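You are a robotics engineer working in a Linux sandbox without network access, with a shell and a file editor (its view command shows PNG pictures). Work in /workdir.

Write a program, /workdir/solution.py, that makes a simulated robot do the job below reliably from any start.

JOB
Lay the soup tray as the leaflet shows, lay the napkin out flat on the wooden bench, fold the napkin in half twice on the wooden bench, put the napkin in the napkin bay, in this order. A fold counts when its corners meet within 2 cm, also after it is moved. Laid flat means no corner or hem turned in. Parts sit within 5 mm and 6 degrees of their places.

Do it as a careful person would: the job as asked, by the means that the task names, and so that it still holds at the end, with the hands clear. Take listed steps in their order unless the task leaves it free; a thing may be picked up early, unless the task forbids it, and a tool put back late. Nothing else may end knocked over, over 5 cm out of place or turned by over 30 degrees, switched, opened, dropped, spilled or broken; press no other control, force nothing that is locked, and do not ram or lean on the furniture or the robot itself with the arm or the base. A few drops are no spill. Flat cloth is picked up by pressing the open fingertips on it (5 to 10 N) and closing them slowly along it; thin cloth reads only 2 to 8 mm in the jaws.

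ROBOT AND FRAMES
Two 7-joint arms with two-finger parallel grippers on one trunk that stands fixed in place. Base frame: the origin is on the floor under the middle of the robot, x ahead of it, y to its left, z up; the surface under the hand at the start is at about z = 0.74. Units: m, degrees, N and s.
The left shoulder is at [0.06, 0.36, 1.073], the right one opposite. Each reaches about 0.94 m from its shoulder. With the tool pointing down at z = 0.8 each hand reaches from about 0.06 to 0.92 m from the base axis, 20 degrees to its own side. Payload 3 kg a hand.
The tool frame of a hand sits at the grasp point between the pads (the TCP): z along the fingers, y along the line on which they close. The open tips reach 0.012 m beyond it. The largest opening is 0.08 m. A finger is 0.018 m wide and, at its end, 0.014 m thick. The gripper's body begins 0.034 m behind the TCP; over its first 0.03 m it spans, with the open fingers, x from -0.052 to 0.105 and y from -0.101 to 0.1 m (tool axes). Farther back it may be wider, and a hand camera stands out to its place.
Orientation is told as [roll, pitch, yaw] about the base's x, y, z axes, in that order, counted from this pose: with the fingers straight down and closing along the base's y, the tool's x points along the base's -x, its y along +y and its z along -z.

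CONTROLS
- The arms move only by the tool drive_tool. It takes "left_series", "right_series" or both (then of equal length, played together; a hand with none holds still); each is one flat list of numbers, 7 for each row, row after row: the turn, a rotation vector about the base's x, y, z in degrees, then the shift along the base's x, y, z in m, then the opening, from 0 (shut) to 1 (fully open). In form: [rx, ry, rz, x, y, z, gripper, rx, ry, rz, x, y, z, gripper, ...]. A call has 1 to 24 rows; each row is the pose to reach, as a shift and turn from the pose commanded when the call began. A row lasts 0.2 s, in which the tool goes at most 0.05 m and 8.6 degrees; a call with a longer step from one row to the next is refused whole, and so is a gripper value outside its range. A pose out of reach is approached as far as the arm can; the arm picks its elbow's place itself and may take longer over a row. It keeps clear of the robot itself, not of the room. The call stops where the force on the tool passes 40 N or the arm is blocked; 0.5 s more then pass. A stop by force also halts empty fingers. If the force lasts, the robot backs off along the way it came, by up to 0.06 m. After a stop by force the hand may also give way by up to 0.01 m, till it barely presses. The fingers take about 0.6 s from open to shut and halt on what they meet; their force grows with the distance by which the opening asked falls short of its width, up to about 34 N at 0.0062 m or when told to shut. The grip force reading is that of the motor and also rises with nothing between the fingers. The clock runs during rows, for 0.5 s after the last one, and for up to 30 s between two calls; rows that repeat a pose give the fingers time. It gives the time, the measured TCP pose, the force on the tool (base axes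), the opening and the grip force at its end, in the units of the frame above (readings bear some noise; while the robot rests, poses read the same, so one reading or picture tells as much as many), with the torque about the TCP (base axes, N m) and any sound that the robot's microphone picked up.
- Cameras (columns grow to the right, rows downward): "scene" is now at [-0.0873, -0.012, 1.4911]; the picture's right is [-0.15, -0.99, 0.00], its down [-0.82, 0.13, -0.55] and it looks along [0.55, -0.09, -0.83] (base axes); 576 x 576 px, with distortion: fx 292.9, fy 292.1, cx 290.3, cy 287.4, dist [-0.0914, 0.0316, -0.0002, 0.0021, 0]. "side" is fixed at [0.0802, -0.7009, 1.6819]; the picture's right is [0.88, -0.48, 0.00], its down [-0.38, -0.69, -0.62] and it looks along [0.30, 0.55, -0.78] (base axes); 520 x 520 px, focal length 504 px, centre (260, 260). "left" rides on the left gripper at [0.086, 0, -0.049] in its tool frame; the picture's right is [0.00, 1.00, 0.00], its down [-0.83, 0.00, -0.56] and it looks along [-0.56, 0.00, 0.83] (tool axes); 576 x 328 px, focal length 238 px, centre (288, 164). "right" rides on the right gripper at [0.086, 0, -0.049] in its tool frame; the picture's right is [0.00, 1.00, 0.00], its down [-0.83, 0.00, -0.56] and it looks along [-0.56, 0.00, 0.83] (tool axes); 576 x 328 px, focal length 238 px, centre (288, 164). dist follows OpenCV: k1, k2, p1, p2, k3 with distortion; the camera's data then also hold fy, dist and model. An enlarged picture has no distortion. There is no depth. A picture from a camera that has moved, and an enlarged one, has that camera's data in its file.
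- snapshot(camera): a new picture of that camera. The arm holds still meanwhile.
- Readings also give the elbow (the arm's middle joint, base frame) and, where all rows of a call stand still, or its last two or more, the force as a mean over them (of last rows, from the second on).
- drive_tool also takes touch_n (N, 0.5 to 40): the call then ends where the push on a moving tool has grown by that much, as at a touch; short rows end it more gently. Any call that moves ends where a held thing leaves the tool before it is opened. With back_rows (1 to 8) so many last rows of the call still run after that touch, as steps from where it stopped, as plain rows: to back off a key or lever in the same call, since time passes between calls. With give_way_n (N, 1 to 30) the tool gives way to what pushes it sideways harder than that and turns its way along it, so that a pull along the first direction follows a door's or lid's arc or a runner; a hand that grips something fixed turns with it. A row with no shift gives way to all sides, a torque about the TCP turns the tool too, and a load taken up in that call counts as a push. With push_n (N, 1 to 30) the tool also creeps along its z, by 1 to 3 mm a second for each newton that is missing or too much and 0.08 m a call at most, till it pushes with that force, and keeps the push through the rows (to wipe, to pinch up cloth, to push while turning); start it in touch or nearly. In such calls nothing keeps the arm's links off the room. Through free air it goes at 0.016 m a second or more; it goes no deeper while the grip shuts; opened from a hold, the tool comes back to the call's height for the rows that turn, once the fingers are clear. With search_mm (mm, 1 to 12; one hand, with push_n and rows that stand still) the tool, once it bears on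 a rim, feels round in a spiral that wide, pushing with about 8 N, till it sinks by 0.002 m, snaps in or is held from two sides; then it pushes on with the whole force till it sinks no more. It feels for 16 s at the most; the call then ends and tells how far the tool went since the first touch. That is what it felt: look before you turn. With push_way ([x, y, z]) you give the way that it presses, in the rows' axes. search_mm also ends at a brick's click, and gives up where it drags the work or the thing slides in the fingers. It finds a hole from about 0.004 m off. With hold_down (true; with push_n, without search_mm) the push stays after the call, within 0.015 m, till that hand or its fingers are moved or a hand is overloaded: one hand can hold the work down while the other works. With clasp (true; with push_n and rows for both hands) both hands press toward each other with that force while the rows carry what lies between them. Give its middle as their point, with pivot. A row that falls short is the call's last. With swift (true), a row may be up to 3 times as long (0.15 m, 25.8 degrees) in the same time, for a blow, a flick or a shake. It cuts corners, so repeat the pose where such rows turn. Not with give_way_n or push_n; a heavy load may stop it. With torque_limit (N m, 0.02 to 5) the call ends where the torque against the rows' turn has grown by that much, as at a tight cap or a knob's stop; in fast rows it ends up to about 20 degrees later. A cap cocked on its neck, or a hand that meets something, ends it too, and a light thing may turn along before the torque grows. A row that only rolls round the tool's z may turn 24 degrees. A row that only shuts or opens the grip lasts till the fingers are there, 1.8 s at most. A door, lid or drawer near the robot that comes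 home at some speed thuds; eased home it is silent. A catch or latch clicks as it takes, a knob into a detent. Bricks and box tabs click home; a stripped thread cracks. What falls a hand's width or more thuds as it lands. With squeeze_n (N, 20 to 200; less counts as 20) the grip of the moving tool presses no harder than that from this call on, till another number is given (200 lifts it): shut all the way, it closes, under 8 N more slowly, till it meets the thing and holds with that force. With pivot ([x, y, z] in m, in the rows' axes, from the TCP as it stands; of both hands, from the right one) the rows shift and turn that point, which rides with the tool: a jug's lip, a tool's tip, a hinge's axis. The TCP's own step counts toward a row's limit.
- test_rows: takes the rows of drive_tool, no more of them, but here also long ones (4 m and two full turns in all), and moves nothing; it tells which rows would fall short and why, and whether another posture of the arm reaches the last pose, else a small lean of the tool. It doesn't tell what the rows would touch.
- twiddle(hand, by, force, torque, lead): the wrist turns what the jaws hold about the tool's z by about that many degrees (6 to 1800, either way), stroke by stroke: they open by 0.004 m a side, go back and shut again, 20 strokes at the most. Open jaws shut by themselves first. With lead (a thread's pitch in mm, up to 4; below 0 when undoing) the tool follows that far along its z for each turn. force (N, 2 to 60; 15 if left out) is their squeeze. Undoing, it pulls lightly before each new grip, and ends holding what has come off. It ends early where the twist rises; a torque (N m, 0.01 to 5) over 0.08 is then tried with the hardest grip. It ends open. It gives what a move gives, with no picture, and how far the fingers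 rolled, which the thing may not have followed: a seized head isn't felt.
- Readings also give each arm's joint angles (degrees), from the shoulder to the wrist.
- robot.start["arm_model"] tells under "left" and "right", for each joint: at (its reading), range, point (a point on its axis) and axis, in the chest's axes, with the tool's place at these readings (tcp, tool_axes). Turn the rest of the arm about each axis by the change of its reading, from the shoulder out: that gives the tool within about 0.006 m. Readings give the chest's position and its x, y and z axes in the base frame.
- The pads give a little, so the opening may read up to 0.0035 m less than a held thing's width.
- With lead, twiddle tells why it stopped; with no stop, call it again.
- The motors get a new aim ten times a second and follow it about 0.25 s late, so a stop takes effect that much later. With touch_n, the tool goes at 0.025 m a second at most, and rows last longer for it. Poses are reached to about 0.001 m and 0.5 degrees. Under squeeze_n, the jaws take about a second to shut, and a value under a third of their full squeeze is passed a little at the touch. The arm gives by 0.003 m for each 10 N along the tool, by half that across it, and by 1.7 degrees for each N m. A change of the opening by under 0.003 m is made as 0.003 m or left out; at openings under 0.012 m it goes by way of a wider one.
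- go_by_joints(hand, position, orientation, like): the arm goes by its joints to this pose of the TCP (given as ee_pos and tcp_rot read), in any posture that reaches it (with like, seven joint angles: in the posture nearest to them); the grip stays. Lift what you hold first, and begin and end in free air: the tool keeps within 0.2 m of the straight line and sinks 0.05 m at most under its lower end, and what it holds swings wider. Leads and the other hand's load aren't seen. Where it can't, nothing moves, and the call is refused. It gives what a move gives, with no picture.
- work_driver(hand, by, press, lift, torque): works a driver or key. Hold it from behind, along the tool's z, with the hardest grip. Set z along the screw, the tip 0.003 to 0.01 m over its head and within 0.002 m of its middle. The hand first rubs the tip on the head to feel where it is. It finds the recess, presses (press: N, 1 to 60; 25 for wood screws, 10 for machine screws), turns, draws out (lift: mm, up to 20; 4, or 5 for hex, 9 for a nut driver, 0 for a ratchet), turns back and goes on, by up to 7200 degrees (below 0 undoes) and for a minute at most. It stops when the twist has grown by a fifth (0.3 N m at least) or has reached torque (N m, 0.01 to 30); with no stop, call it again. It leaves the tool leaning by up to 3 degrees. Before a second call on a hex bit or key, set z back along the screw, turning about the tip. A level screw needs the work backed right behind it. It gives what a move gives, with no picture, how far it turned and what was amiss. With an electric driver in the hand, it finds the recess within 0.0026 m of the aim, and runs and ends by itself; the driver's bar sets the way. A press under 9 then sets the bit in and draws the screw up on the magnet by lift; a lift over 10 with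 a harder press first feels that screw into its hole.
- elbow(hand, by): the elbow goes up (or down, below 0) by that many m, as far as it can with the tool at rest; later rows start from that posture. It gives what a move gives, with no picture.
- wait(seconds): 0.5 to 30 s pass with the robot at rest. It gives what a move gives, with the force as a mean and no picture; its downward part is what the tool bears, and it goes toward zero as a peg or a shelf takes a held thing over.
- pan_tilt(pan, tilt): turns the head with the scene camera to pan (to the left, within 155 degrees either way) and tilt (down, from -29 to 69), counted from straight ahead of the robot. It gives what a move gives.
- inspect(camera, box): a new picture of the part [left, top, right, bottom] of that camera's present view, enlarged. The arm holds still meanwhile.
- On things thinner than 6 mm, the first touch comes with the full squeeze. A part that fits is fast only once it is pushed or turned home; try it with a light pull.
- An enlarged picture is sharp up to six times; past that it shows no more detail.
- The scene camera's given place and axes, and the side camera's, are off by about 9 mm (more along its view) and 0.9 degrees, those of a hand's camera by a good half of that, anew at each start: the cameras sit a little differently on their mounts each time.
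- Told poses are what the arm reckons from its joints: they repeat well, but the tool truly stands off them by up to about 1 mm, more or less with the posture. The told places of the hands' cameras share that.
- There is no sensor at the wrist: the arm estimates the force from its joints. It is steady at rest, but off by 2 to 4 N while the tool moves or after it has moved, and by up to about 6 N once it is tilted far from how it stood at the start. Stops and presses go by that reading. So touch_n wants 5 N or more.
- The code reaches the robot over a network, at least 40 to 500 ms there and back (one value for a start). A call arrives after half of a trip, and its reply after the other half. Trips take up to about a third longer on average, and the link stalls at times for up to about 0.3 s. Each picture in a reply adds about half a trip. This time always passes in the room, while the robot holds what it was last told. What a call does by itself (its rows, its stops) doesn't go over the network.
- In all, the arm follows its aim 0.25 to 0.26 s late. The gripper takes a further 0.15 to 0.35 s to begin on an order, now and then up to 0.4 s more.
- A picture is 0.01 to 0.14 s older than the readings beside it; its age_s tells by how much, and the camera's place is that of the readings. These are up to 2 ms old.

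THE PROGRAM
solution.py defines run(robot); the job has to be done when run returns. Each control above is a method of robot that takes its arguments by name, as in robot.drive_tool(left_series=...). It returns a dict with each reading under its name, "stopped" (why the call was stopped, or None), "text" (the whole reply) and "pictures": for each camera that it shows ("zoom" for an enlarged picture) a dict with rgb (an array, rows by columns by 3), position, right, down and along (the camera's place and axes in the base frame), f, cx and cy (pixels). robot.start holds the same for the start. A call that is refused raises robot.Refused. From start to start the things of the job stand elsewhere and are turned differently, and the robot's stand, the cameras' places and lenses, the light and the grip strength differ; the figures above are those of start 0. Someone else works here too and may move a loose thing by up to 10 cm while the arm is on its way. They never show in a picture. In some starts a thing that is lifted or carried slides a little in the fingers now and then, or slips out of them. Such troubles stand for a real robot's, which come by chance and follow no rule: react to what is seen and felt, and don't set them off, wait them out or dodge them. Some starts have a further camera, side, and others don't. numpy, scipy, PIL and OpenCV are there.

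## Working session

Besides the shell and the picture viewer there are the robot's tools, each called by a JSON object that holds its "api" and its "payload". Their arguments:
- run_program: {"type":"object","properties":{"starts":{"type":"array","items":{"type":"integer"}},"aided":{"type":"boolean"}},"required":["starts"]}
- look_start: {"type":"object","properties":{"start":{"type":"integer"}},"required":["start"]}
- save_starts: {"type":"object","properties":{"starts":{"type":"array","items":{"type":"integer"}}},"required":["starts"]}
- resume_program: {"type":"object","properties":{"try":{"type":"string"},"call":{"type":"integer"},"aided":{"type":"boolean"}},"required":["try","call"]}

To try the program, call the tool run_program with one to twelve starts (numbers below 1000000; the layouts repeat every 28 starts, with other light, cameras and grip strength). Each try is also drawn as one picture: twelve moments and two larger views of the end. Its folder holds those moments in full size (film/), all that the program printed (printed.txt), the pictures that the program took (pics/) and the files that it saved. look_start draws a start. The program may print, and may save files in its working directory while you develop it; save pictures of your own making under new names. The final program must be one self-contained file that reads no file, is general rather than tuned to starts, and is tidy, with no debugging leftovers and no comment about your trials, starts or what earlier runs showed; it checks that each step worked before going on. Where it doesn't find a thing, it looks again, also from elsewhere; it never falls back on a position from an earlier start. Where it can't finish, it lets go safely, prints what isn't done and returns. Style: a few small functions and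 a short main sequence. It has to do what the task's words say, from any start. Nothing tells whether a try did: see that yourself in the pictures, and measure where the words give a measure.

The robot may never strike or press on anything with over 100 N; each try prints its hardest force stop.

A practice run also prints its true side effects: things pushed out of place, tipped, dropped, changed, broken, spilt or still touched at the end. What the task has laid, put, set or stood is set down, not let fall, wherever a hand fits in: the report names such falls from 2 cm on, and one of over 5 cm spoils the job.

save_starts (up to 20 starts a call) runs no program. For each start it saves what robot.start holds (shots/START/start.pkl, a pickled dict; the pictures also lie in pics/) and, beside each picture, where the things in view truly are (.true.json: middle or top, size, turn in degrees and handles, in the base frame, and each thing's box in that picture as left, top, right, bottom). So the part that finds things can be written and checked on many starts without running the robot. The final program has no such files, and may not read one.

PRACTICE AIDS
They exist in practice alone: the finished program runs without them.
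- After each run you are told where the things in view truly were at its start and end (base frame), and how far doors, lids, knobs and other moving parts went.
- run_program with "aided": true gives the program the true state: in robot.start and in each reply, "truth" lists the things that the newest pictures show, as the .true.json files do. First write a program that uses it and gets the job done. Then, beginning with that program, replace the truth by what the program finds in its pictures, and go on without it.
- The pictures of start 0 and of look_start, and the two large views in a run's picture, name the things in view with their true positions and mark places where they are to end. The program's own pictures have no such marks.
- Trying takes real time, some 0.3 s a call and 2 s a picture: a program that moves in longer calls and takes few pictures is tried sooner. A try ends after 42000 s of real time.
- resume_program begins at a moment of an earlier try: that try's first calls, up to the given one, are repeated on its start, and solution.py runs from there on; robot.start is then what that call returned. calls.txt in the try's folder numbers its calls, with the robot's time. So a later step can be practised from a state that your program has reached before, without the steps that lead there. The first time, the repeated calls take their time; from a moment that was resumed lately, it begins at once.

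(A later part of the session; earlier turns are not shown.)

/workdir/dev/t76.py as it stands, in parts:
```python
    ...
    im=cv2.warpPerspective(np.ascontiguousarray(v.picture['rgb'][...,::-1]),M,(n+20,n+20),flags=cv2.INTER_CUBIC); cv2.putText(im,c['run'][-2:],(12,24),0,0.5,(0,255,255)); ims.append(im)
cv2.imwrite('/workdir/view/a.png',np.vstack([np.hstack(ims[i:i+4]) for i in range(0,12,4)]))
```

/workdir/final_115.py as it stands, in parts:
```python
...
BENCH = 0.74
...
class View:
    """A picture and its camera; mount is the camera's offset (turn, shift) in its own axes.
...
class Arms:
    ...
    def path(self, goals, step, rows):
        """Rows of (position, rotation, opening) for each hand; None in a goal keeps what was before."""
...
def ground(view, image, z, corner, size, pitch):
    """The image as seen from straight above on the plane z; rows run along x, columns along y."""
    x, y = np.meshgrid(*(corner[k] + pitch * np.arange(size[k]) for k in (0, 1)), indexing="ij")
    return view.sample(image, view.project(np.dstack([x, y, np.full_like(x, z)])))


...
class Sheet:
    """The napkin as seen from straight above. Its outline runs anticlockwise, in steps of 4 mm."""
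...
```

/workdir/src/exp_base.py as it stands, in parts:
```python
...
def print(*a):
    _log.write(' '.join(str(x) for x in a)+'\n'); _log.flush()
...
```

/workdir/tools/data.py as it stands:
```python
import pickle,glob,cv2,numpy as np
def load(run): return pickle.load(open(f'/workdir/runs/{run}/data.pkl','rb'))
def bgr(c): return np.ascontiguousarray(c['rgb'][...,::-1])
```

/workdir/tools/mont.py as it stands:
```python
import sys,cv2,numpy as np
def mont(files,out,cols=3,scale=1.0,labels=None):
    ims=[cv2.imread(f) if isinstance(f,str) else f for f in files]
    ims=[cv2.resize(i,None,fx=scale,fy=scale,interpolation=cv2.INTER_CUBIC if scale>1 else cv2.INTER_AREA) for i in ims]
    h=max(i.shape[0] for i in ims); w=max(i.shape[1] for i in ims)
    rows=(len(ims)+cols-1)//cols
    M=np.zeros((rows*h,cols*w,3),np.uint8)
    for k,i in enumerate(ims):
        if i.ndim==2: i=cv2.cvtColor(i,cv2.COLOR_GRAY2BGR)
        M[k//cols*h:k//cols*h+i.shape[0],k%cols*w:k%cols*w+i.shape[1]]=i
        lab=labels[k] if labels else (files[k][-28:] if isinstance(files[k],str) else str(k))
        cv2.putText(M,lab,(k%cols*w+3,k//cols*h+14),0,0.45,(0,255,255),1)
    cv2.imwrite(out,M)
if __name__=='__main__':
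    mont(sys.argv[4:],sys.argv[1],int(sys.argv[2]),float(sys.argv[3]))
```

{"api": "run_program", "payload": {"starts": [112,113,114,115,116,117,118,119,120,121,122,123], "aided": false}}

```text
start 112: the program ran to its end; ended at 1665 s after 770 calls; force stops 0; side effects: none; picture: runs/115_start112/film.png
truly, at the start (base frame, m): soup tray middle [0.437, -0.113, 0.751], turned 179.0 degrees; straw bowl stand middle [0.308, -0.379, 0.762], turned -90.0 degrees; clay soup bowl middle [0.312, -0.507, 0.781], turned -90.0 degrees; soup bowl lid middle [0.423, -0.463, 0.771], turned -90.0 degrees; sauce dish middle [0.555, -0.424, 0.767], turned -90.0 degrees; sauce dish middle [0.555, -0.514, 0.767], turned -90.0 degrees; sauce dish middle [0.459, -0.584, 0.762], turned 88.0 degrees; cork coaster middle [0.414, -0.359, 0.757], turned -90.0 degrees; red clay tumbler middle [0.498, -0.358, 0.786], turned -90.0 degrees; salt shaker middle [0.662, -0.369, 0.769], turned -43.0 degrees; napkin middle [0.795, 0.341, 0.754], its own corners [[0.754, 0.313, 0.741], [0.715, 0.381, 0.741], [0.785, 0.447, 0.75], [0.878, 0.253, 0.741]], 35% lying open; wooden bench top [0.63, -0.1, 0.74], turned -90.0 degrees; napkin bay top [0.499, -0.066, 0.746], turned 179.0 degrees; tray leaflet middle [0.782, -0.052, 0.873], turned -92.0 degrees; table ware board middle [0.42, -0.445, 0.745], turned -90.0 degrees
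truly, at the end (base frame, m): soup tray middle [0.437, -0.113, 0.751], turned 179.0 degrees; straw bowl stand middle [0.34, -0.03, 0.758], turned -97.0 degrees; clay soup bowl middle [0.339, -0.032, 0.782], turned -45.0 degrees; soup bowl lid middle [0.339, -0.032, 0.827], turned -24.0 degrees; sauce dish middle [0.555, -0.214, 0.763], turned -6.0 degrees; sauce dish middle [0.481, -0.213, 0.763], turned -37.0 degrees; sauce dish middle [0.407, -0.212, 0.763], turned 47.0 degrees; cork coaster middle [0.332, -0.14, 0.753], turned -15.0 degrees; red clay tumbler middle [0.333, -0.14, 0.792], turned -47.0 degrees; salt shaker middle [0.319, -0.222, 0.775], turned -55.0 degrees; napkin middle [0.504, -0.059, 0.751], its own corners [[0.552, 0.024, 0.747], [0.555, 0.024, 0.748], [0.558, 0.021, 0.748], [0.555, 0.016, 0.749]], 23% lying open; wooden bench top [0.63, -0.1, 0.74], turned -90.0 degrees; napkin bay top [0.499, -0.066, 0.746], turned 179.0 degrees; table ware board middle [0.42, -0.445, 0.745], turned -90.0 degrees; yellow t-shirt middle [0.769, -0.635, 0.775], its own corners (two of the hem, then the upper outer ends) [[0.688, -0.63, 0.742], [0.764, -0.612, 0.741], [0.785, -0.733, 0.741], [0.708, -0.562, 0.743]], the middle of its top edge [0.861, -0.687, 0.742], 17% lying open
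59 s: Done: find the things.
422 s: Done: lay the tray.
1484 s: The napkin lies flat.
1654 s: Done: lay the napkin flat, fold it twice and put it in its bay.
1658 s: Done: check the tray once more.

start 113: the program ran to its end; ended at 1193 s after 584 calls; force stops 0; side effects: none; picture: runs/115_start113/film.png
truly, at the start (base frame, m): soup tray middle [0.436, -0.153, 0.751], turned -178.0 degrees; straw bowl stand middle [0.281, -0.448, 0.762], turned -131.0 degrees; clay soup bowl middle [0.294, -0.688, 0.777], turned -140.0 degrees; soup bowl lid middle [0.443, -0.563, 0.771], turned -90.0 degrees; sauce dish middle [0.644, -0.555, 0.757], turned 13.0 degrees; sauce dish middle [0.577, -0.662, 0.767], turned 66.0 degrees; sauce dish middle [0.498, -0.635, 0.767], turned -90.0 degrees; cork coaster middle [0.43, -0.409, 0.754], turned 9.0 degrees; red clay tumbler middle [0.518, -0.459, 0.786], turned -90.0 degrees; salt shaker middle [0.656, -0.468, 0.769], turned -126.0 degrees; napkin middle [0.785, 0.268, 0.756], its own corners [[0.752, 0.24, 0.741], [0.739, 0.266, 0.772], [0.724, 0.328, 0.741], [0.876, 0.213, 0.741]], 28% lying open; wooden bench top [0.63, -0.2, 0.74], turned -90.0 degrees; napkin bay top [0.497, -0.105, 0.746], turned -178.0 degrees; tray leaflet middle [0.78, -0.171, 0.873], turned -90.0 degrees; table ware board middle [0.44, -0.545, 0.745], turned -90.0 degrees
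truly, at the end (base frame, m): soup tray middle [0.436, -0.153, 0.751], turned -178.0 degrees; straw bowl stand middle [0.334, -0.073, 0.758], turned -100.0 degrees; clay soup bowl middle [0.335, -0.074, 0.782], turned 54.0 degrees; soup bowl lid middle [0.336, -0.073, 0.827], turned -14.0 degrees; sauce dish middle [0.558, -0.249, 0.763], turned 49.0 degrees; sauce dish middle [0.409, -0.257, 0.763], turned 93.0 degrees; sauce dish middle [0.484, -0.251, 0.763], turned -54.0 degrees; cork coaster middle [0.332, -0.183, 0.753], turned -63.0 degrees; red clay tumbler middle [0.333, -0.185, 0.792], turned -72.0 degrees; salt shaker middle [0.322, -0.265, 0.775], turned -36.0 degrees; napkin middle [0.496, -0.1, 0.753], its own corners [[0.543, -0.016, 0.747], [0.55, -0.016, 0.747], [0.55, -0.016, 0.748], [0.541, -0.016, 0.747]], 24% lying open; wooden bench top [0.63, -0.2, 0.74], turned -90.0 degrees; napkin bay top [0.497, -0.105, 0.746], turned -178.0 degrees; table ware board middle [0.44, -0.545, 0.745], turned -90.0 degrees
57 s: Done: find the things.
403 s: Done: lay the tray.
1025 s: The napkin lies flat.
1183 s: Done: lay the napkin flat, fold it twice and put it in its bay.
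1186 s: Done: check the tray once more.

start 114: the program ran to its end; ended at 819 s after 410 calls; force stops 0; side effects: none; picture: runs/115_start114/film.png
truly, at the start (base frame, m): soup tray middle [0.454, -0.131, 0.751], turned -90.0 degrees; straw bowl stand middle [0.387, -0.369, 0.762], turned -91.0 degrees; clay soup bowl middle [0.362, -0.5, 0.781], turned 9.0 degrees; soup bowl lid middle [0.499, -0.455, 0.771], turned -91.0 degrees; sauce dish middle [0.632, -0.421, 0.767], turned -91.0 degrees; sauce dish middle [0.598, -0.49, 0.767], turned 99.0 degrees; sauce dish middle [0.476, -0.571, 0.763], turned -171.0 degrees; cork coaster middle [0.493, -0.351, 0.757], turned -91.0 degrees; red clay tumbler middle [0.577, -0.353, 0.786], turned -91.0 degrees; salt shaker middle [0.714, -0.437, 0.769], turned 73.0 degrees; napkin middle [0.806, 0.385, 0.757], its own corners [[0.781, 0.355, 0.741], [0.749, 0.398, 0.771], [0.765, 0.471, 0.751], [0.897, 0.318, 0.741]], 29% lying open; wooden bench top [0.68, -0.1, 0.74], turned -90.0 degrees; napkin bay top [0.407, -0.069, 0.746], turned -90.0 degrees; tray leaflet middle [0.765, 0.02, 0.873], turned -96.0 degrees; table ware board middle [0.497, -0.437, 0.745], turned -91.0 degrees
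truly, at the end (base frame, m): soup tray middle [0.454, -0.131, 0.751], turned -90.0 degrees; straw bowl stand middle [0.372, -0.23, 0.758], turned -79.0 degrees; clay soup bowl middle [0.373, -0.23, 0.782], turned 55.0 degrees; soup bowl lid middle [0.373, -0.23, 0.827], turned -61.0 degrees; sauce dish middle [0.555, -0.012, 0.763], turned -97.0 degrees; sauce dish middle [0.554, -0.087, 0.763], turned 136.0 degrees; sauce dish middle [0.556, -0.162, 0.763], turned 173.0 degrees; cork coaster middle [0.482, -0.237, 0.753], turned -77.0 degrees; red clay tumbler middle [0.482, -0.236, 0.792], turned -91.0 degrees; salt shaker middle [0.563, -0.248, 0.775], turned -153.0 degrees; napkin middle [0.412, -0.062, 0.754], its own corners [[0.459, 0.02, 0.748], [0.456, 0.019, 0.747], [0.47, 0.004, 0.756], [0.463, 0.016, 0.758]], 23% lying open; wooden bench top [0.68, -0.1, 0.74], turned -90.0 degrees; napkin bay top [0.407, -0.069, 0.746], turned -90.0 degrees; table ware board middle [0.497, -0.437, 0.745], turned -91.0 degrees
56 s: Done: find the things.
453 s: Done: lay the tray.
652 s: The napkin lies flat.
809 s: Done: lay the napkin flat, fold it twice and put it in its bay.
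812 s: Done: check the tray once more.

start 115: the program ran to its end; ended at 1886 s after 969 calls; force stops 0; side effects: none; picture: runs/115_start115/film.png
truly, at the start (base frame, m): soup tray middle [0.492, -0.069, 0.751], turned -87.0 degrees; straw bowl stand middle [0.356, -0.434, 0.762], turned 20.0 degrees; clay soup bowl middle [0.339, -0.6, 0.781], turned -91.0 degrees; soup bowl lid middle [0.493, -0.513, 0.771], turned -90.0 degrees; sauce dish middle [0.715, -0.531, 0.757], turned -73.0 degrees; sauce dish middle [0.625, -0.565, 0.767], turned -90.0 degrees; sauce dish middle [0.548, -0.585, 0.767], turned -90.0 degrees; cork coaster middle [0.484, -0.409, 0.757], turned -90.0 degrees; red clay tumbler middle [0.7, -0.407, 0.776], turned 179.0 degrees; salt shaker middle [0.556, -0.427, 0.779], turned 12.0 degrees; napkin middle [0.81, 0.344, 0.754], its own corners [[0.778, 0.307, 0.741], [0.721, 0.362, 0.741], [0.821, 0.453, 0.741], [0.91, 0.265, 0.741]], 38% lying open; wooden bench top [0.68, -0.15, 0.74], turned -90.0 degrees; napkin bay top [0.442, -0.009, 0.746], turned -87.0 degrees; tray leaflet middle [0.817, -0.114, 0.873], turned -82.0 degrees; table ware board middle [0.49, -0.495, 0.745], turned -90.0 degrees
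truly, at the end (base frame, m): soup tray middle [0.492, -0.069, 0.751], turned -87.0 degrees; straw bowl stand middle [0.417, -0.171, 0.758], turned 58.0 degrees; clay soup bowl middle [0.416, -0.173, 0.782], turned -25.0 degrees; soup bowl lid middle [0.416, -0.173, 0.827], turned -42.0 degrees; sauce dish middle [0.584, 0.057, 0.763], turned -25.0 degrees; sauce dish middle [0.589, -0.018, 0.763], turned -36.0 degrees; sauce dish middle [0.593, -0.093, 0.763], turned -35.0 degrees; cork coaster middle [0.525, -0.172, 0.753], turned -150.0 degrees; red clay tumbler middle [0.525, -0.172, 0.792], turned -169.0 degrees; salt shaker middle [0.608, -0.181, 0.775], turned 42.0 degrees; napkin middle [0.445, -0.003, 0.755], its own corners [[0.495, 0.078, 0.749], [0.493, 0.081, 0.748], [0.487, 0.08, 0.748], [0.483, 0.082, 0.748]], 21% lying open; wooden bench top [0.68, -0.15, 0.74], turned -90.0 degrees; napkin bay top [0.442, -0.009, 0.746], turned -87.0 degrees; table ware board middle [0.49, -0.495, 0.745], turned -90.0 degrees
52 s: Done: find the things.
354 s: Done: lay the tray.
1711 s: The napkin lies flat.
1874 s: Done: lay the napkin flat, fold it twice and put it in its bay.
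1878 s: Done: check the tray once more.

start 116: the program ran to its end; ended at 1072 s after 533 calls; force stops 0; side effects: none; picture: runs/115_start116/film.png
truly, at the start (base frame, m): soup tray middle [0.407, -0.07, 0.751], turned -90.0 degrees; straw bowl stand middle [0.328, -0.379, 0.762], turned -90.0 degrees; clay soup bowl middle [0.306, -0.55, 0.781], turned -68.0 degrees; soup bowl lid middle [0.443, -0.463, 0.771], turned -90.0 degrees; sauce dish middle [0.556, -0.407, 0.767], turned 140.0 degrees; sauce dish middle [0.575, -0.515, 0.767], turned -90.0 degrees; sauce dish middle [0.447, -0.589, 0.757], turned -46.0 degrees; cork coaster middle [0.434, -0.359, 0.757], turned -90.0 degrees; red clay tumbler middle [0.669, -0.376, 0.776], turned 114.0 degrees; salt shaker middle [0.671, -0.511, 0.769], turned -133.0 degrees; napkin middle [0.813, 0.383, 0.757], its own corners [[0.787, 0.36, 0.741], [0.762, 0.388, 0.758], [0.759, 0.452, 0.742], [0.905, 0.324, 0.741]], 28% lying open; wooden bench top [0.63, -0.1, 0.74], turned -90.0 degrees; napkin bay top [0.361, -0.008, 0.746], turned -90.0 degrees; tray leaflet middle [0.731, -0.099, 0.873], turned -91.0 degrees; table ware board middle [0.44, -0.445, 0.745], turned -90.0 degrees
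truly, at the end (base frame, m): soup tray middle [0.407, -0.07, 0.751], turned -90.0 degrees; straw bowl stand middle [0.325, -0.168, 0.758], turned -62.0 degrees; clay soup bowl middle [0.325, -0.168, 0.782], turned -14.0 degrees; soup bowl lid middle [0.325, -0.168, 0.827], turned -66.0 degrees; sauce dish middle [0.508, 0.049, 0.763], turned -172.0 degrees; sauce dish middle [0.507, -0.026, 0.763], turned -36.0 degrees; sauce dish middle [0.506, -0.101, 0.763], turned 20.0 degrees; cork coaster middle [0.435, -0.175, 0.753], turned -72.0 degrees; red clay tumbler middle [0.434, -0.175, 0.792], turned 120.0 degrees; salt shaker middle [0.516, -0.188, 0.775], turned -120.0 degrees; napkin middle [0.362, -0.004, 0.754], its own corners [[0.42, 0.072, 0.747], [0.413, 0.076, 0.748], [0.415, 0.079, 0.747], [0.413, 0.073, 0.753]], 23% lying open; wooden bench top [0.63, -0.1, 0.74], turned -90.0 degrees; napkin bay top [0.361, -0.008, 0.746], turned -90.0 degrees; table ware board middle [0.44, -0.445, 0.745], turned -90.0 degrees; yellow t-shirt middle [0.769, -0.635, 0.775], its own corners (two of the hem, then the upper outer ends) [[0.688, -0.63, 0.742], [0.764, -0.612, 0.741], [0.785, -0.733, 0.741], [0.708, -0.562, 0.743]], the middle of its top edge [0.861, -0.687, 0.742], 17% lying open
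55 s: Done: find the things.
311 s: Done: lay the tray.
437 s: Trying again, because the fingers missed the napkin.
707 s: A corner stays as it is, because the napkin's corner is turned under.
901 s: The napkin lies flat.
1063 s: Done: lay the napkin flat, fold it twice and put it in its bay.
1067 s: Done: check the tray once more.

start 117: the program ran to its end; ended at 3053 s after 1328 calls; force stops 0; side effects: none; picture: runs/115_start117/film.png
truly, at the start (base frame, m): soup tray middle [0.422, -0.096, 0.751], turned -95.0 degrees; straw bowl stand middle [0.294, -0.4, 0.762], turned 126.0 degrees; clay soup bowl middle [0.288, -0.564, 0.781], turned -72.0 degrees; soup bowl lid middle [0.443, -0.463, 0.771], turned -90.0 degrees; sauce dish middle [0.658, -0.497, 0.757], turned -161.0 degrees; sauce dish middle [0.572, -0.581, 0.762], turned 173.0 degrees; sauce dish middle [0.392, -0.589, 0.763], turned 172.0 degrees; cork coaster middle [0.459, -0.348, 0.757], turned 71.0 degrees; red clay tumbler middle [0.584, -0.498, 0.786], turned -1.0 degrees; salt shaker middle [0.671, -0.373, 0.769], turned 136.0 degrees; napkin middle [0.798, 0.343, 0.754], its own corners [[0.763, 0.317, 0.741], [0.714, 0.378, 0.742], [0.771, 0.426, 0.744], [0.888, 0.259, 0.741]], 34% lying open; wooden bench top [0.63, -0.1, 0.74], turned -90.0 degrees; napkin bay top [0.381, -0.03, 0.746], turned -95.0 degrees; tray leaflet middle [0.706, -0.007, 0.873], turned -91.0 degrees; table ware board middle [0.44, -0.445, 0.745], turned -90.0 degrees
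truly, at the end (base frame, m): soup tray middle [0.422, -0.096, 0.751], turned -95.0 degrees; straw bowl stand middle [0.332, -0.188, 0.758], turned -160.0 degrees; clay soup bowl middle [0.333, -0.186, 0.782], turned -27.0 degrees; soup bowl lid middle [0.332, -0.186, 0.827], turned -66.0 degrees; sauce dish middle [0.532, 0.014, 0.763], turned -113.0 degrees; sauce dish middle [0.525, -0.061, 0.763], turned 160.0 degrees; sauce dish middle [0.52, -0.135, 0.763], turned -175.0 degrees; cork coaster middle [0.44, -0.202, 0.753], turned 89.0 degrees; red clay tumbler middle [0.44, -0.202, 0.792], turned 11.0 degrees; salt shaker middle [0.521, -0.223, 0.775], turned 154.0 degrees; napkin middle [0.387, -0.02, 0.753], its own corners [[0.447, 0.049, 0.752], [0.448, 0.051, 0.751], [0.439, 0.055, 0.751], [0.437, 0.057, 0.747]], 24% lying open; wooden bench top [0.63, -0.1, 0.74], turned -90.0 degrees; napkin bay top [0.381, -0.03, 0.746], turned -95.0 degrees; table ware board middle [0.44, -0.445, 0.745], turned -90.0 degrees; yellow t-shirt middle [0.769, -0.635, 0.775], its own corners (two of the hem, then the upper outer ends) [[0.688, -0.63, 0.742], [0.764, -0.612, 0.741], [0.785, -0.733, 0.741], [0.708, -0.562, 0.743]], the middle of its top edge [0.861, -0.687, 0.742], 17% lying open
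61 s: Done: find the things.
455 s: Done: lay the tray.
613 s: Trying again, because the fingers missed the napkin.
655 s: Trying again, because the fingers missed the napkin.
2875 s: The napkin lies flat.
3040 s: Done: lay the napkin flat, fold it twice and put it in its bay.
3044 s: Done: check the tray once more.

start 118: the program ran to its end; ended at 1289 s after 663 calls; force stops 0; side effects: none; picture: runs/115_start118/film.png
truly, at the start (base frame, m): soup tray middle [0.454, -0.076, 0.751], turned -97.0 degrees; straw bowl stand middle [0.269, -0.413, 0.762], turned -96.0 degrees; clay soup bowl middle [0.305, -0.546, 0.781], turned -171.0 degrees; soup bowl lid middle [0.433, -0.456, 0.771], turned -88.0 degrees; sauce dish middle [0.563, -0.413, 0.767], turned -88.0 degrees; sauce dish middle [0.541, -0.547, 0.767], turned -50.0 degrees; sauce dish middle [0.429, -0.552, 0.767], turned -81.0 degrees; cork coaster middle [0.42, -0.352, 0.757], turned -88.0 degrees; red clay tumbler middle [0.504, -0.349, 0.786], turned -88.0 degrees; salt shaker middle [0.664, -0.412, 0.769], turned 148.0 degrees; napkin middle [0.834, 0.411, 0.758], its own corners [[0.805, 0.38, 0.741], [0.777, 0.457, 0.78], [0.783, 0.483, 0.741], [0.908, 0.354, 0.741]], 26% lying open; wooden bench top [0.63, -0.1, 0.74], turned -90.0 degrees; napkin bay top [0.414, -0.009, 0.746], turned -97.0 degrees; table ware board middle [0.429, -0.438, 0.745], turned -88.0 degrees; tray leaflet middle [0.785, -0.051, 0.873], turned -101.0 degrees
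truly, at the end (base frame, m): soup tray middle [0.454, -0.077, 0.751], turned -97.0 degrees; straw bowl stand middle [0.361, -0.168, 0.758], turned -136.0 degrees; clay soup bowl middle [0.361, -0.171, 0.782], turned -124.0 degrees; soup bowl lid middle [0.363, -0.17, 0.827], turned -39.0 degrees; sauce dish middle [0.567, 0.031, 0.763], turned 2.0 degrees; sauce dish middle [0.559, -0.044, 0.763], turned 3.0 degrees; sauce dish middle [0.548, -0.12, 0.763], turned -27.0 degrees; cork coaster middle [0.47, -0.185, 0.753], turned -70.0 degrees; red clay tumbler middle [0.468, -0.186, 0.792], turned -94.0 degrees; salt shaker middle [0.549, -0.206, 0.775], turned 166.0 degrees; napkin middle [0.418, -0.003, 0.754], its own corners [[0.473, 0.079, 0.753], [0.479, 0.073, 0.757], [0.482, 0.066, 0.757], [0.467, 0.08, 0.752]], 24% lying open; wooden bench top [0.63, -0.1, 0.74], turned -90.0 degrees; napkin bay top [0.415, -0.01, 0.746], turned -97.0 degrees; table ware board middle [0.429, -0.438, 0.745], turned -88.0 degrees; yellow t-shirt middle [0.769, -0.635, 0.775], its own corners (two of the hem, then the upper outer ends) [[0.689, -0.63, 0.742], [0.764, -0.612, 0.741], [0.786, -0.733, 0.741], [0.709, -0.562, 0.743]], the middle of its top edge [0.861, -0.687, 0.742], 17% lying open
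52 s: Done: find the things.
441 s: Done: lay the tray.
1116 s: The napkin lies flat.
1279 s: Done: lay the napkin flat, fold it twice and put it in its bay.
1282 s: Done: check the tray once more.

start 119: the program ran to its end; ended at 792 s after 417 calls; force stops 0; side effects: none; picture: runs/115_start119/film.png
truly, at the start (base frame, m): soup tray middle [0.43, -0.229, 0.751], turned 174.0 degrees; straw bowl stand middle [0.281, -0.474, 0.762], turned -120.0 degrees; clay soup bowl middle [0.307, -0.649, 0.781], turned 22.0 degrees; soup bowl lid middle [0.443, -0.563, 0.771], turned -90.0 degrees; sauce dish middle [0.636, -0.483, 0.757], turned 121.0 degrees; sauce dish middle [0.575, -0.615, 0.767], turned -90.0 degrees; sauce dish middle [0.498, -0.635, 0.767], turned -90.0 degrees; cork coaster middle [0.407, -0.458, 0.757], turned 45.0 degrees; red clay tumbler middle [0.518, -0.459, 0.786], turned -90.0 degrees; salt shaker middle [0.671, -0.554, 0.769], turned 79.0 degrees; napkin middle [0.759, 0.253, 0.754], its own corners [[0.721, 0.243, 0.741], [0.693, 0.318, 0.745], [0.721, 0.322, 0.746], [0.822, 0.145, 0.741]], 29% lying open; wooden bench top [0.63, -0.2, 0.74], turned -90.0 degrees; napkin bay top [0.497, -0.188, 0.746], turned 174.0 degrees; tray leaflet middle [0.753, -0.102, 0.873], turned -92.0 degrees; table ware board middle [0.44, -0.545, 0.745], turned -90.0 degrees
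truly, at the end (base frame, m): soup tray middle [0.43, -0.229, 0.751], turned 174.0 degrees; straw bowl stand middle [0.339, -0.137, 0.758], turned -66.0 degrees; clay soup bowl middle [0.339, -0.138, 0.782], turned 112.0 degrees; soup bowl lid middle [0.34, -0.138, 0.827], turned -24.0 degrees; sauce dish middle [0.538, -0.341, 0.763], turned -149.0 degrees; sauce dish middle [0.465, -0.333, 0.763], turned -114.0 degrees; sauce dish middle [0.39, -0.326, 0.763], turned -70.0 degrees; cork coaster middle [0.322, -0.247, 0.753], turned 87.0 degrees; red clay tumbler middle [0.323, -0.246, 0.792], turned -84.0 degrees; salt shaker middle [0.303, -0.326, 0.775], turned 60.0 degrees; napkin middle [0.5, -0.181, 0.752], its own corners [[0.556, -0.107, 0.748], [0.552, -0.101, 0.747], [0.559, -0.11, 0.752], [0.559, -0.108, 0.748]], 24% lying open; wooden bench top [0.63, -0.2, 0.74], turned -90.0 degrees; napkin bay top [0.497, -0.188, 0.746], turned 174.0 degrees; table ware board middle [0.44, -0.545, 0.745], turned -90.0 degrees
56 s: Done: find the things.
314 s: Done: lay the tray.
628 s: The napkin lies flat.
784 s: Done: lay the napkin flat, fold it twice and put it in its bay.
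787 s: Done: check the tray once more.

start 120: the program ran to its end; ended at 1848 s after 915 calls; force stops 0; side effects: none; picture: runs/115_start120/film.png
truly, at the start (base frame, m): soup tray middle [0.478, -0.122, 0.751], turned -167.0 degrees; straw bowl stand middle [0.329, -0.405, 0.762], turned -114.0 degrees; clay soup bowl middle [0.34, -0.584, 0.781], turned -5.0 degrees; soup bowl lid middle [0.498, -0.515, 0.771], turned -88.0 degrees; sauce dish middle [0.628, -0.471, 0.767], turned -88.0 degrees; sauce dish middle [0.627, -0.597, 0.767], turned -100.0 degrees; sauce dish middle [0.501, -0.642, 0.757], turned -31.0 degrees; cork coaster middle [0.485, -0.411, 0.757], turned -88.0 degrees; red clay tumbler middle [0.731, -0.447, 0.776], turned -76.0 degrees; salt shaker middle [0.707, -0.519, 0.769], turned 130.0 degrees; napkin middle [0.857, 0.317, 0.756], its own corners [[0.837, 0.279, 0.741], [0.77, 0.301, 0.751], [0.793, 0.371, 0.743], [0.972, 0.29, 0.741]], 32% lying open; wooden bench top [0.68, -0.15, 0.74], turned -90.0 degrees; napkin bay top [0.528, -0.062, 0.746], turned -167.0 degrees; tray leaflet middle [0.835, -0.112, 0.873], turned -94.0 degrees; table ware board middle [0.494, -0.497, 0.745], turned -88.0 degrees
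truly, at the end (base frame, m): soup tray middle [0.478, -0.122, 0.751], turned -167.0 degrees; straw bowl stand middle [0.362, -0.066, 0.758], turned -107.0 degrees; clay soup bowl middle [0.363, -0.063, 0.782], turned 77.0 degrees; soup bowl lid middle [0.363, -0.064, 0.827], turned -21.0 degrees; sauce dish middle [0.617, -0.192, 0.763], turned -64.0 degrees; sauce dish middle [0.544, -0.209, 0.763], turned -64.0 degrees; sauce dish middle [0.47, -0.226, 0.763], turned 16.0 degrees; cork coaster middle [0.383, -0.173, 0.753], turned -94.0 degrees; red clay tumbler middle [0.383, -0.173, 0.792], turned -33.0 degrees; salt shaker middle [0.387, -0.254, 0.775], turned -122.0 degrees; napkin middle [0.526, -0.058, 0.753], its own corners [[0.563, 0.032, 0.748], [0.562, 0.034, 0.749], [0.562, 0.034, 0.753], [0.559, 0.031, 0.747]], 24% lying open; wooden bench top [0.68, -0.15, 0.74], turned -90.0 degrees; napkin bay top [0.528, -0.062, 0.746], turned -167.0 degrees; table ware board middle [0.494, -0.497, 0.745], turned -88.0 degrees
53 s: Done: find the things.
322 s: Done: lay the tray.
1196 s: A corner stays as it is, because the napkin's corner is turned under.
1410 s: A corner stays as it is, because the napkin's corner is turned under.
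1675 s: The napkin lies flat.
1837 s: Done: lay the napkin flat, fold it twice and put it in its bay.
1841 s: Done: check the tray once more.

start 121: the program ran to its end; ended at 1550 s after 758 calls; force stops 1, the hardest at 40 N; side effects: none; picture: runs/115_start121/film.png
truly, at the start (base frame, m): soup tray middle [0.44, -0.137, 0.751], turned -97.0 degrees; straw bowl stand middle [0.312, -0.435, 0.762], turned -87.0 degrees; clay soup bowl middle [0.31, -0.578, 0.781], turned 7.0 degrees; soup bowl lid middle [0.43, -0.513, 0.771], turned -87.0 degrees; sauce dish middle [0.676, -0.409, 0.757], turned -25.0 degrees; sauce dish middle [0.565, -0.559, 0.767], turned -87.0 degrees; sauce dish middle [0.527, -0.636, 0.757], turned 91.0 degrees; cork coaster middle [0.413, -0.392, 0.757], turned 9.0 degrees; red clay tumbler middle [0.5, -0.406, 0.786], turned -87.0 degrees; salt shaker middle [0.652, -0.532, 0.769], turned -150.0 degrees; napkin middle [0.764, 0.347, 0.755], its own corners [[0.748, 0.305, 0.741], [0.681, 0.322, 0.751], [0.699, 0.392, 0.759], [0.873, 0.307, 0.741]], 29% lying open; wooden bench top [0.63, -0.15, 0.74], turned -90.0 degrees; napkin bay top [0.401, -0.069, 0.746], turned -97.0 degrees; tray leaflet middle [0.75, -0.097, 0.873], turned -83.0 degrees; table ware board middle [0.427, -0.495, 0.745], turned -87.0 degrees
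truly, at the end (base frame, m): soup tray middle [0.44, -0.137, 0.751], turned -97.0 degrees; straw bowl stand middle [0.345, -0.224, 0.758], turned -51.0 degrees; clay soup bowl middle [0.347, -0.226, 0.782], turned 93.0 degrees; soup bowl lid middle [0.347, -0.225, 0.827], turned -71.0 degrees; sauce dish middle [0.554, -0.03, 0.763], turned 10.0 degrees; sauce dish middle [0.544, -0.105, 0.763], turned -36.0 degrees; sauce dish middle [0.535, -0.179, 0.763], turned 142.0 degrees; cork coaster middle [0.454, -0.245, 0.753], turned 34.0 degrees; red clay tumbler middle [0.455, -0.244, 0.792], turned -81.0 degrees; salt shaker middle [0.533, -0.267, 0.775], turned -126.0 degrees; napkin middle [0.406, -0.066, 0.756], its own corners [[0.465, 0.01, 0.747], [0.468, 0.005, 0.749], [0.466, 0.002, 0.75], [0.46, 0.009, 0.747]], 22% lying open; wooden bench top [0.63, -0.15, 0.74], turned -90.0 degrees; napkin bay top [0.401, -0.069, 0.746], turned -97.0 degrees; table ware board middle [0.427, -0.495, 0.745], turned -87.0 degrees; yellow t-shirt middle [0.769, -0.685, 0.775], its own corners (two of the hem, then the upper outer ends) [[0.689, -0.68, 0.742], [0.764, -0.662, 0.741], [0.786, -0.783, 0.741], [0.709, -0.612, 0.743]], the middle of its top edge [0.861, -0.737, 0.742], 17% lying open
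55 s: Done: find the things.
324 s: Done: lay the tray.
1384 s: The napkin lies flat.
1541 s: Done: lay the napkin flat, fold it twice and put it in its bay.
1544 s: Done: check the tray once more.

start 122: the program ran to its end; ended at 2089 s after 991 calls; force stops 0; side effects: none; picture: runs/115_start122/film.png
truly, at the start (base frame, m): soup tray middle [0.431, -0.054, 0.751], turned -79.0 degrees; straw bowl stand middle [0.289, -0.376, 0.762], turned 167.0 degrees; clay soup bowl middle [0.295, -0.587, 0.777], turned -36.0 degrees; soup bowl lid middle [0.443, -0.463, 0.771], turned -90.0 degrees; sauce dish middle [0.619, -0.403, 0.763], turned 99.0 degrees; sauce dish middle [0.548, -0.487, 0.767], turned -67.0 degrees; sauce dish middle [0.487, -0.58, 0.762], turned 51.0 degrees; cork coaster middle [0.434, -0.359, 0.757], turned -90.0 degrees; red clay tumbler middle [0.518, -0.359, 0.786], turned -90.0 degrees; salt shaker middle [0.658, -0.477, 0.769], turned 71.0 degrees; napkin middle [0.823, 0.377, 0.753], its own corners [[0.784, 0.352, 0.741], [0.755, 0.426, 0.741], [0.836, 0.527, 0.741], [0.901, 0.28, 0.741]], 38% lying open; wooden bench top [0.63, -0.1, 0.74], turned -90.0 degrees; napkin bay top [0.372, -0.002, 0.746], turned -79.0 degrees; tray leaflet middle [0.762, -0.067, 0.873], turned -82.0 degrees; table ware board middle [0.44, -0.445, 0.745], turned -90.0 degrees
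truly, at the end (base frame, m): soup tray middle [0.431, -0.054, 0.751], turned -79.0 degrees; straw bowl stand middle [0.371, -0.168, 0.758], turned -134.0 degrees; clay soup bowl middle [0.369, -0.169, 0.782], turned 58.0 degrees; soup bowl lid middle [0.371, -0.169, 0.827], turned -42.0 degrees; sauce dish middle [0.505, 0.082, 0.763], turned -169.0 degrees; sauce dish middle [0.52, 0.009, 0.763], turned -25.0 degrees; sauce dish middle [0.535, -0.065, 0.763], turned 42.0 degrees; cork coaster middle [0.479, -0.152, 0.753], turned -60.0 degrees; red clay tumbler middle [0.479, -0.153, 0.792], turned -72.0 degrees; salt shaker middle [0.562, -0.149, 0.775], turned 100.0 degrees; napkin middle [0.372, 0.007, 0.753], its own corners [[0.414, 0.092, 0.76], [0.396, 0.098, 0.747], [0.404, 0.098, 0.748], [0.412, 0.097, 0.747]], 24% lying open; wooden bench top [0.63, -0.1, 0.74], turned -90.0 degrees; napkin bay top [0.373, -0.002, 0.746], turned -79.0 degrees; table ware board middle [0.44, -0.445, 0.745], turned -90.0 degrees; yellow t-shirt middle [0.769, -0.635, 0.775], its own corners (two of the hem, then the upper outer ends) [[0.688, -0.63, 0.742], [0.764, -0.612, 0.741], [0.785, -0.733, 0.741], [0.708, -0.562, 0.743]], the middle of its top edge [0.861, -0.687, 0.742], 17% lying open
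58 s: Done: find the things.
382 s: Done: lay the tray.
408 s: Trying again, because the fingers missed the napkin.
1176 s: A corner stays as it is, because the napkin's corner is turned under.
1550 s: A corner stays as it is, because the napkin's corner is turned under.
1918 s: The napkin lies flat.
2079 s: Done: lay the napkin flat, fold it twice and put it in its bay.
2082 s: Done: check the tray once more.

start 123: the program ran to its end; ended at 1413 s after 650 calls; force stops 0; side effects: none; picture: runs/115_start123/film.png
truly, at the start (base frame, m): soup tray middle [0.439, 0.071, 0.751], turned -75.0 degrees; straw bowl stand middle [0.305, -0.295, 0.762], turned -86.0 degrees; clay soup bowl middle [0.296, -0.448, 0.781], turned -156.0 degrees; soup bowl lid middle [0.425, -0.371, 0.771], turned -86.0 degrees; sauce dish middle [0.566, -0.275, 0.767], turned 21.0 degrees; sauce dish middle [0.56, -0.414, 0.767], turned -86.0 degrees; sauce dish middle [0.553, -0.487, 0.757], turned 91.0 degrees; cork coaster middle [0.409, -0.268, 0.757], turned -86.0 degrees; red clay tumbler middle [0.489, -0.255, 0.786], turned 1.0 degrees; salt shaker middle [0.648, -0.347, 0.769], turned -42.0 degrees; napkin middle [0.774, 0.465, 0.754], its own corners [[0.736, 0.44, 0.741], [0.691, 0.497, 0.753], [0.79, 0.608, 0.741], [0.866, 0.377, 0.741]], 37% lying open; wooden bench top [0.63, 0.0, 0.74], turned -90.0 degrees; napkin bay top [0.377, 0.119, 0.746], turned -75.0 degrees; tray leaflet middle [0.778, 0.004, 0.873], turned -88.0 degrees; table ware board middle [0.421, -0.354, 0.745], turned -86.0 degrees
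truly, at the end (base frame, m): soup tray middle [0.438, 0.071, 0.751], turned -75.0 degrees; straw bowl stand middle [0.385, -0.046, 0.758], turned -38.0 degrees; clay soup bowl middle [0.386, -0.045, 0.782], turned -91.0 degrees; soup bowl lid middle [0.386, -0.046, 0.827], turned -38.0 degrees; sauce dish middle [0.503, 0.211, 0.763], turned 99.0 degrees; sauce dish middle [0.523, 0.14, 0.763], turned -38.0 degrees; sauce dish middle [0.543, 0.067, 0.763], turned 145.0 degrees; cork coaster middle [0.493, -0.023, 0.753], turned -56.0 degrees; red clay tumbler middle [0.492, -0.022, 0.792], turned 2.0 degrees; salt shaker middle [0.575, -0.015, 0.775], turned -1.0 degrees; napkin middle [0.381, 0.119, 0.751], its own corners [[0.471, 0.083, 0.764], [0.461, 0.092, 0.746], [0.473, 0.08, 0.759], [0.471, 0.079, 0.758]], 25% lying open; wooden bench top [0.63, 0.0, 0.74], turned -90.0 degrees; napkin bay top [0.376, 0.119, 0.746], turned -75.0 degrees; table ware board middle [0.421, -0.354, 0.745], turned -86.0 degrees; yellow t-shirt middle [0.769, -0.535, 0.775], its own corners (two of the hem, then the upper outer ends) [[0.689, -0.53, 0.742], [0.764, -0.512, 0.741], [0.786, -0.633, 0.741], [0.709, -0.462, 0.743]], the middle of its top edge [0.861, -0.587, 0.742], 17% lying open
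60 s: Done: find the things.
398 s: Done: lay the tray.
425 s: Trying again, because the fingers missed the napkin.
1233 s: The napkin lies flat.
1401 s: Done: lay the napkin flat, fold it twice and put it in its bay.
1405 s: Done: check the tray once more.
```

```bash
cd /workdir; cat > dev/judge.py <<'EOF'
import numpy as np, itertools
RINGS = {"dish 1": (-0.120, 0.100), "dish 2": (-0.045, 0.100), "dish 3": (0.030, 0.100), "shaker": (0.118, 0.110), "coaster": (0.105, 0.028), "stand": (0.100, -0.082)}
def judge(s,tray,stand,bowl,lid,d1,d2,d3,coaster,tumbler,shaker,K):
    a=np.radians(tray[2]); R=np.array([[np.cos(a),-np.sin(a)],[np.sin(a),np.cos(a)]])
    P={k:R@np.array(v)*1000+tray[:2] for k,v in RINGS.items()}
    e=lambda p,k: np.linalg.norm(np.array(p)-P[k])
    errs=[e(stand,'stand'),e(bowl,'stand'),e(lid,'stand')]+[min(e(d,k) for d in (d1,d2,d3)) for k in('dish 1','dish 2','dish 3')]+[e(coaster,'coaster'),e(tumbler,'coaster'),e(shaker,'shaker')]
    K=np.array(K,float); g={f'{i}{j}':round(float(np.linalg.norm(K[i]-K[j])),1) for i,j in itertools.combinations(range(4),2)}
    g2=max(np.linalg.norm(K[i,:2]-K[j,:2]) for i,j in itertools.combinations(range(4),2))
    adj=max(g[k] for k in('01','12','23','03'))
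    print(s,'parts max %.1f'%max(errs),np.round(errs,1).tolist(),'| corners max3d %.1f adj %.1f xy %.1f'%(max(g.values()),adj,g2))
if __name__=='__main__':
  for row in [
(112,(437,-113,179),(340,-30),(339,-32),(339,-32),(555,-214),(481,-213),(407,-212),(332,-140),(333,-140),(319,-222),[[552,24,747],[555,24,748],[558,21,748],[555,16,749]]),
(113,(436,-153,-178),(334,-73),(335,-74),(336,-73),(558,-249),(409,-257),(484,-251),(332,-183),(333,-185),(322,-265),[[543,-16,747],[550,-16,747],[550,-16,748],[541,-16,747]]),
(114,(454,-131,-90),(372,-230),(373,-230),(373,-230),(555,-12),(554,-87),(556,-162),(482,-237),(482,-236),(563,-248),[[459,20,748],[456,19,747],[470,4,756],[463,16,758]]),
(115,(492,-69,-87),(417,-171),(416,-173),(416,-173),(584,57),(589,-18),(593,-93),(525,-172),(525,-172),(608,-181),[[495,78,749],[493,81,748],[487,80,748],[483,82,748]]),
(116,(407,-70,-90),(325,-168),(325,-168),(325,-168),(508,49),(507,-26),(506,-101),(435,-175),(434,-175),(516,-188),[[420,72,747],[413,76,748],[415,79,747],[413,73,753]]),
(117,(422,-96,-95),(332,-188),(333,-186),(332,-186),(532,14),(525,-61),(520,-135),(440,-202),(440,-202),(521,-223),[[447,49,752],[448,51,751],[439,55,751],[437,57,747]]),
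(118,(454,-77,-97),(361,-168),(361,-171),(363,-170),(567,31),(559,-44),(548,-120),(470,-185),(468,-186),(549,-206),[[473,79,753],[479,73,757],[482,66,757],[467,80,752]]),
(119,(430,-229,174),(339,-137),(339,-138),(340,-138),(538,-341),(465,-333),(390,-326),(322,-247),(323,-246),(303,-326),[[556,-107,748],[552,-101,747],[559,-110,752],[559,-108,748]]),
(120,(478,-122,-167),(362,-66),(363,-63),(363,-64),(617,-192),(544,-209),(470,-226),(383,-173),(383,-173),(387,-254),[[563,32,748],[562,34,749],[562,34,753],[559,31,747]]),
(121,(440,-137,-97),(345,-224),(347,-226),(347,-225),(554,-30),(544,-105),(535,-179),(454,-245),(455,-244),(533,-267),[[465,10,747],[468,5,749],[466,2,750],[460,9,747]]),
(122,(431,-54,-79),(371,-168),(369,-169),(371,-169),(505,82),(520,9),(535,-65),(479,-152),(479,-153),(562,-149),[[414,92,760],[396,98,747],[404,98,748],[412,97,747]]),
(123,(438,71,-75),(385,-46),(386,-45),(386,-46),(503,211),(523,140),(543,67),(493,-23),(492,-22),(575,-15),[[471,83,764],[461,92,746],[473,80,759],[471,79,758]]),
]: judge(*row)
EOF
python dev/judge.py; for s in 114 118 122 123; do ls runs/115_start$s/pics | grep png | tail -14 | tr '\n' ' '; echo; done
```

```text
112 parts max 2.8 [1.7, 2.8, 2.8, 1.1, 1.1, 1.8, 1.0, 1.7, 2.2] | corners max3d 8.8 adj 8.8 xy 8.5
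113 parts max 3.2 [1.7, 1.9, 3.2, 1.4, 0.6, 3.1, 1.6, 1.0, 2.1] | corners max3d 9.1 adj 9.1 xy 9.0
114 parts max 2.2 [1.0, 1.4, 1.4, 1.4, 1.0, 2.2, 1.0, 0.0, 1.4] | corners max3d 22.4 adj 22.4 xy 20.5
115 parts max 2.7 [2.7, 0.7, 0.7, 1.8, 1.0, 0.8, 0.6, 0.6, 0.1] | corners max3d 12.7 adj 12.7 xy 12.6
116 parts max 2.0 [2.0, 2.0, 2.0, 1.4, 1.0, 1.4, 0.0, 1.0, 1.0] | corners max3d 9.3 adj 9.3 xy 8.6
117 parts max 2.8 [0.6, 2.8, 2.5, 0.8, 1.2, 1.1, 1.3, 1.3, 0.3] | corners max3d 13.7 adj 13.7 xy 12.8
118 parts max 4.8 [1.8, 4.8, 4.5, 1.4, 0.6, 1.9, 1.1, 1.7, 1.5] | corners max3d 21.1 adj 21.1 xy 20.5
119 parts max 1.9 [0.1, 1.0, 1.3, 0.9, 0.7, 0.7, 1.3, 0.4, 1.9] | corners max3d 12.4 adj 12.4 xy 11.4
120 parts max 1.9 [1.4, 1.8, 1.1, 0.6, 0.5, 1.3, 1.0, 1.0, 1.9] | corners max3d 7.3 adj 7.3 xy 4.2
121 parts max 2.7 [2.7, 0.6, 1.4, 0.1, 0.9, 0.6, 1.1, 0.6, 1.9] | corners max3d 9.7 adj 9.7 xy 9.2
122 parts max 1.8 [1.4, 1.3, 1.8, 1.5, 0.6, 0.6, 0.6, 1.4, 0.5] | corners max3d 23.0 adj 23.0 xy 19.0
123 parts max 2.2 [0.9, 2.2, 1.6, 1.9, 0.4, 1.1, 0.8, 1.2, 0.5] | corners max3d 22.5 adj 22.5 xy 17.0
377_left.png 378_zoom.png 380_left.png 381_zoom.png 384_left.png 385_zoom.png 387_left.png 406_left.png 417_left.png 427_left.png 438_left.png 440_left.png 455_left.png 458_right.png 
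635_left.png 636_zoom.png 638_left.png 639_zoom.png 641_left.png 642_zoom.png 644_left.png 667_left.png 678_left.png 688_left.png 698_left.png 700_left.png 715_left.png 718_right.png 
940_zoom.png 942_left.png 948_left.png 949_right.png 972_left.png 974_left.png 975_zoom.png 977_left.png 978_zoom.png 980_left.png 981_zoom.png 983_left.png 984_zoom.png 986_left.png 
632_left.png 633_zoom.png 635_left.png 636_zoom.png 638_left.png 639_zoom.png 641_left.png 660_left.png 670_left.png 680_left.png 691_left.png 693_left.png 706_left.png 709_right.png 
```

```bash
cd /workdir; cat runs/115_start114/pics/455_left.json | head -c 600; echo; cat dev/lib.py | head -40; cat > dev/t86.py <<'EOF'
"""last left pictures of unaided runs, rectified round the napkin"""
import sys,json,glob,os,re,numpy as np,cv2
exec(open('/workdir/final_115.py').read())
def load(p):
    j=json.load(open(p[:-4]+'.json')); pic={k:(np.array(v) if isinstance(v,list) else v) for k,v in j.items()}
    pic['rgb']=cv2.imread(p)[...,::-1].copy(); return View(pic)
def lefts(run): return sorted((p for p in glob.glob('/workdir/runs/%s/pics/*.png'%run) if re.search('left|zoom',p)),key=lambda p:int(os.path.basename(p).split('_')[0]))
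def tile(p,size=260,half=0.12):
    v=load(p); c=v.eye+v.axes[2]*(BENCH-v.eye[2])/v.axes[2][2]
    s=Sheet(v,c,BENCH+0.004); h=max(half,np.ptp(s.outline,axis=0).max()/2+0.015)
    im=ground(v,v.rgb,BENCH+.004,s.middle-h,(size,size),2*h/size)[::-1,::-1].astype(np.uint8).copy()
    cv2.putText(im,os.path.basename(p)[:-9],(3,14),0,0.45,(0,0,255),1); return im[...,::-1]
if __name__=='__main__':
    rows=[]
    for r in sys.argv[1:]:
        L=lefts('115_start'+r); k=max(i for i,p in enumerate(L) if 'zoom' in p)
        T=[tile(p) for p in L[k+2:]]; T=T[:-2]+T[-1:]
        T=(T+[T[0]*0]*6)[:6]; cv2.putText(T[0],r,(3,250),0,0.6,(255,0,0),2); rows.append(np.hstack(T))
    cv2.imwrite('/workdir/view/a.png',np.vstack(rows))
EOF
python dev/t86.py 114 118 122 123
```

```text
{"position": [0.4094, -0.0671, 0.9987], "right": [-0.4984, 0.867, 0.0006], "down": [0.863, 0.496, 0.0959], "along": [0.0829, 0.0484, -0.9954], "f": 238.4, "cx": 288.0, "cy": 164.0, "age_s": 0.023}
import sys,glob,time,pickle,os; sys.path.insert(0,'/workdir/tools')
os.environ.setdefault('OFFLINE','1')
from data import load,bgr
from mont import mont
from truth import truth
_src=''.join(open(f).read() for f in sorted(glob.glob('/workdir/part/*.py')))+open('/workdir/dev/hooks.py').read()
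open('/tmp/_all.py','w').write(_src)
exec(compile(_src,'/tmp/_all.py','exec'))
DEV=_D
def dots(im,uv,col=(0,255,0),r=10):
    for u in np.clip(uv,-100,2000): cv2.circle(im,(int((u[0]-.5)*16),int((u[1]-.5)*16)),r,col,-1,cv2.LINE_AA,4)
KIND=_KIND
def rundir(run): return sorted(glob.glob('/workdir/runs/%s*'%run),key=len)[0]
def getview(run,n):
    c=pickle.load(open('%s/view%03d.pkl'%(rundir(run),n),'rb')); c['rgb']=cv2.imdecode(c['rgb'],1)
    v=View(c,c['mount'],c['wood']); p,R=c['tcp']; DEV['truth']=c['truth']
    for f in fingers(c['width']): v.free&=~v.cover(f@R.T+p,7)
    return vTraceback (most recent call last):
  File "/workdir/dev/t86.py", line 18, in <module>
    T=(T+[T[0]*0]*6)[:6]; cv2.putText(T[0],r,(3,250),0,0.6,(255,0,0),2); rows.append(np.hstack(T))
                          ~~~~~~~~~~~^^^^^^^^^^^^^^^^^^^^^^^^^^^^^^^^^^
cv2.error: OpenCV(4.12.0) :-1: error: (-5:Bad argument) in function 'putText'
> Overload resolution failed:
>  - Layout of the output array img is incompatible with cv::Mat
>  - Expected Ptr<cv::UMat> for argument 'img'
```

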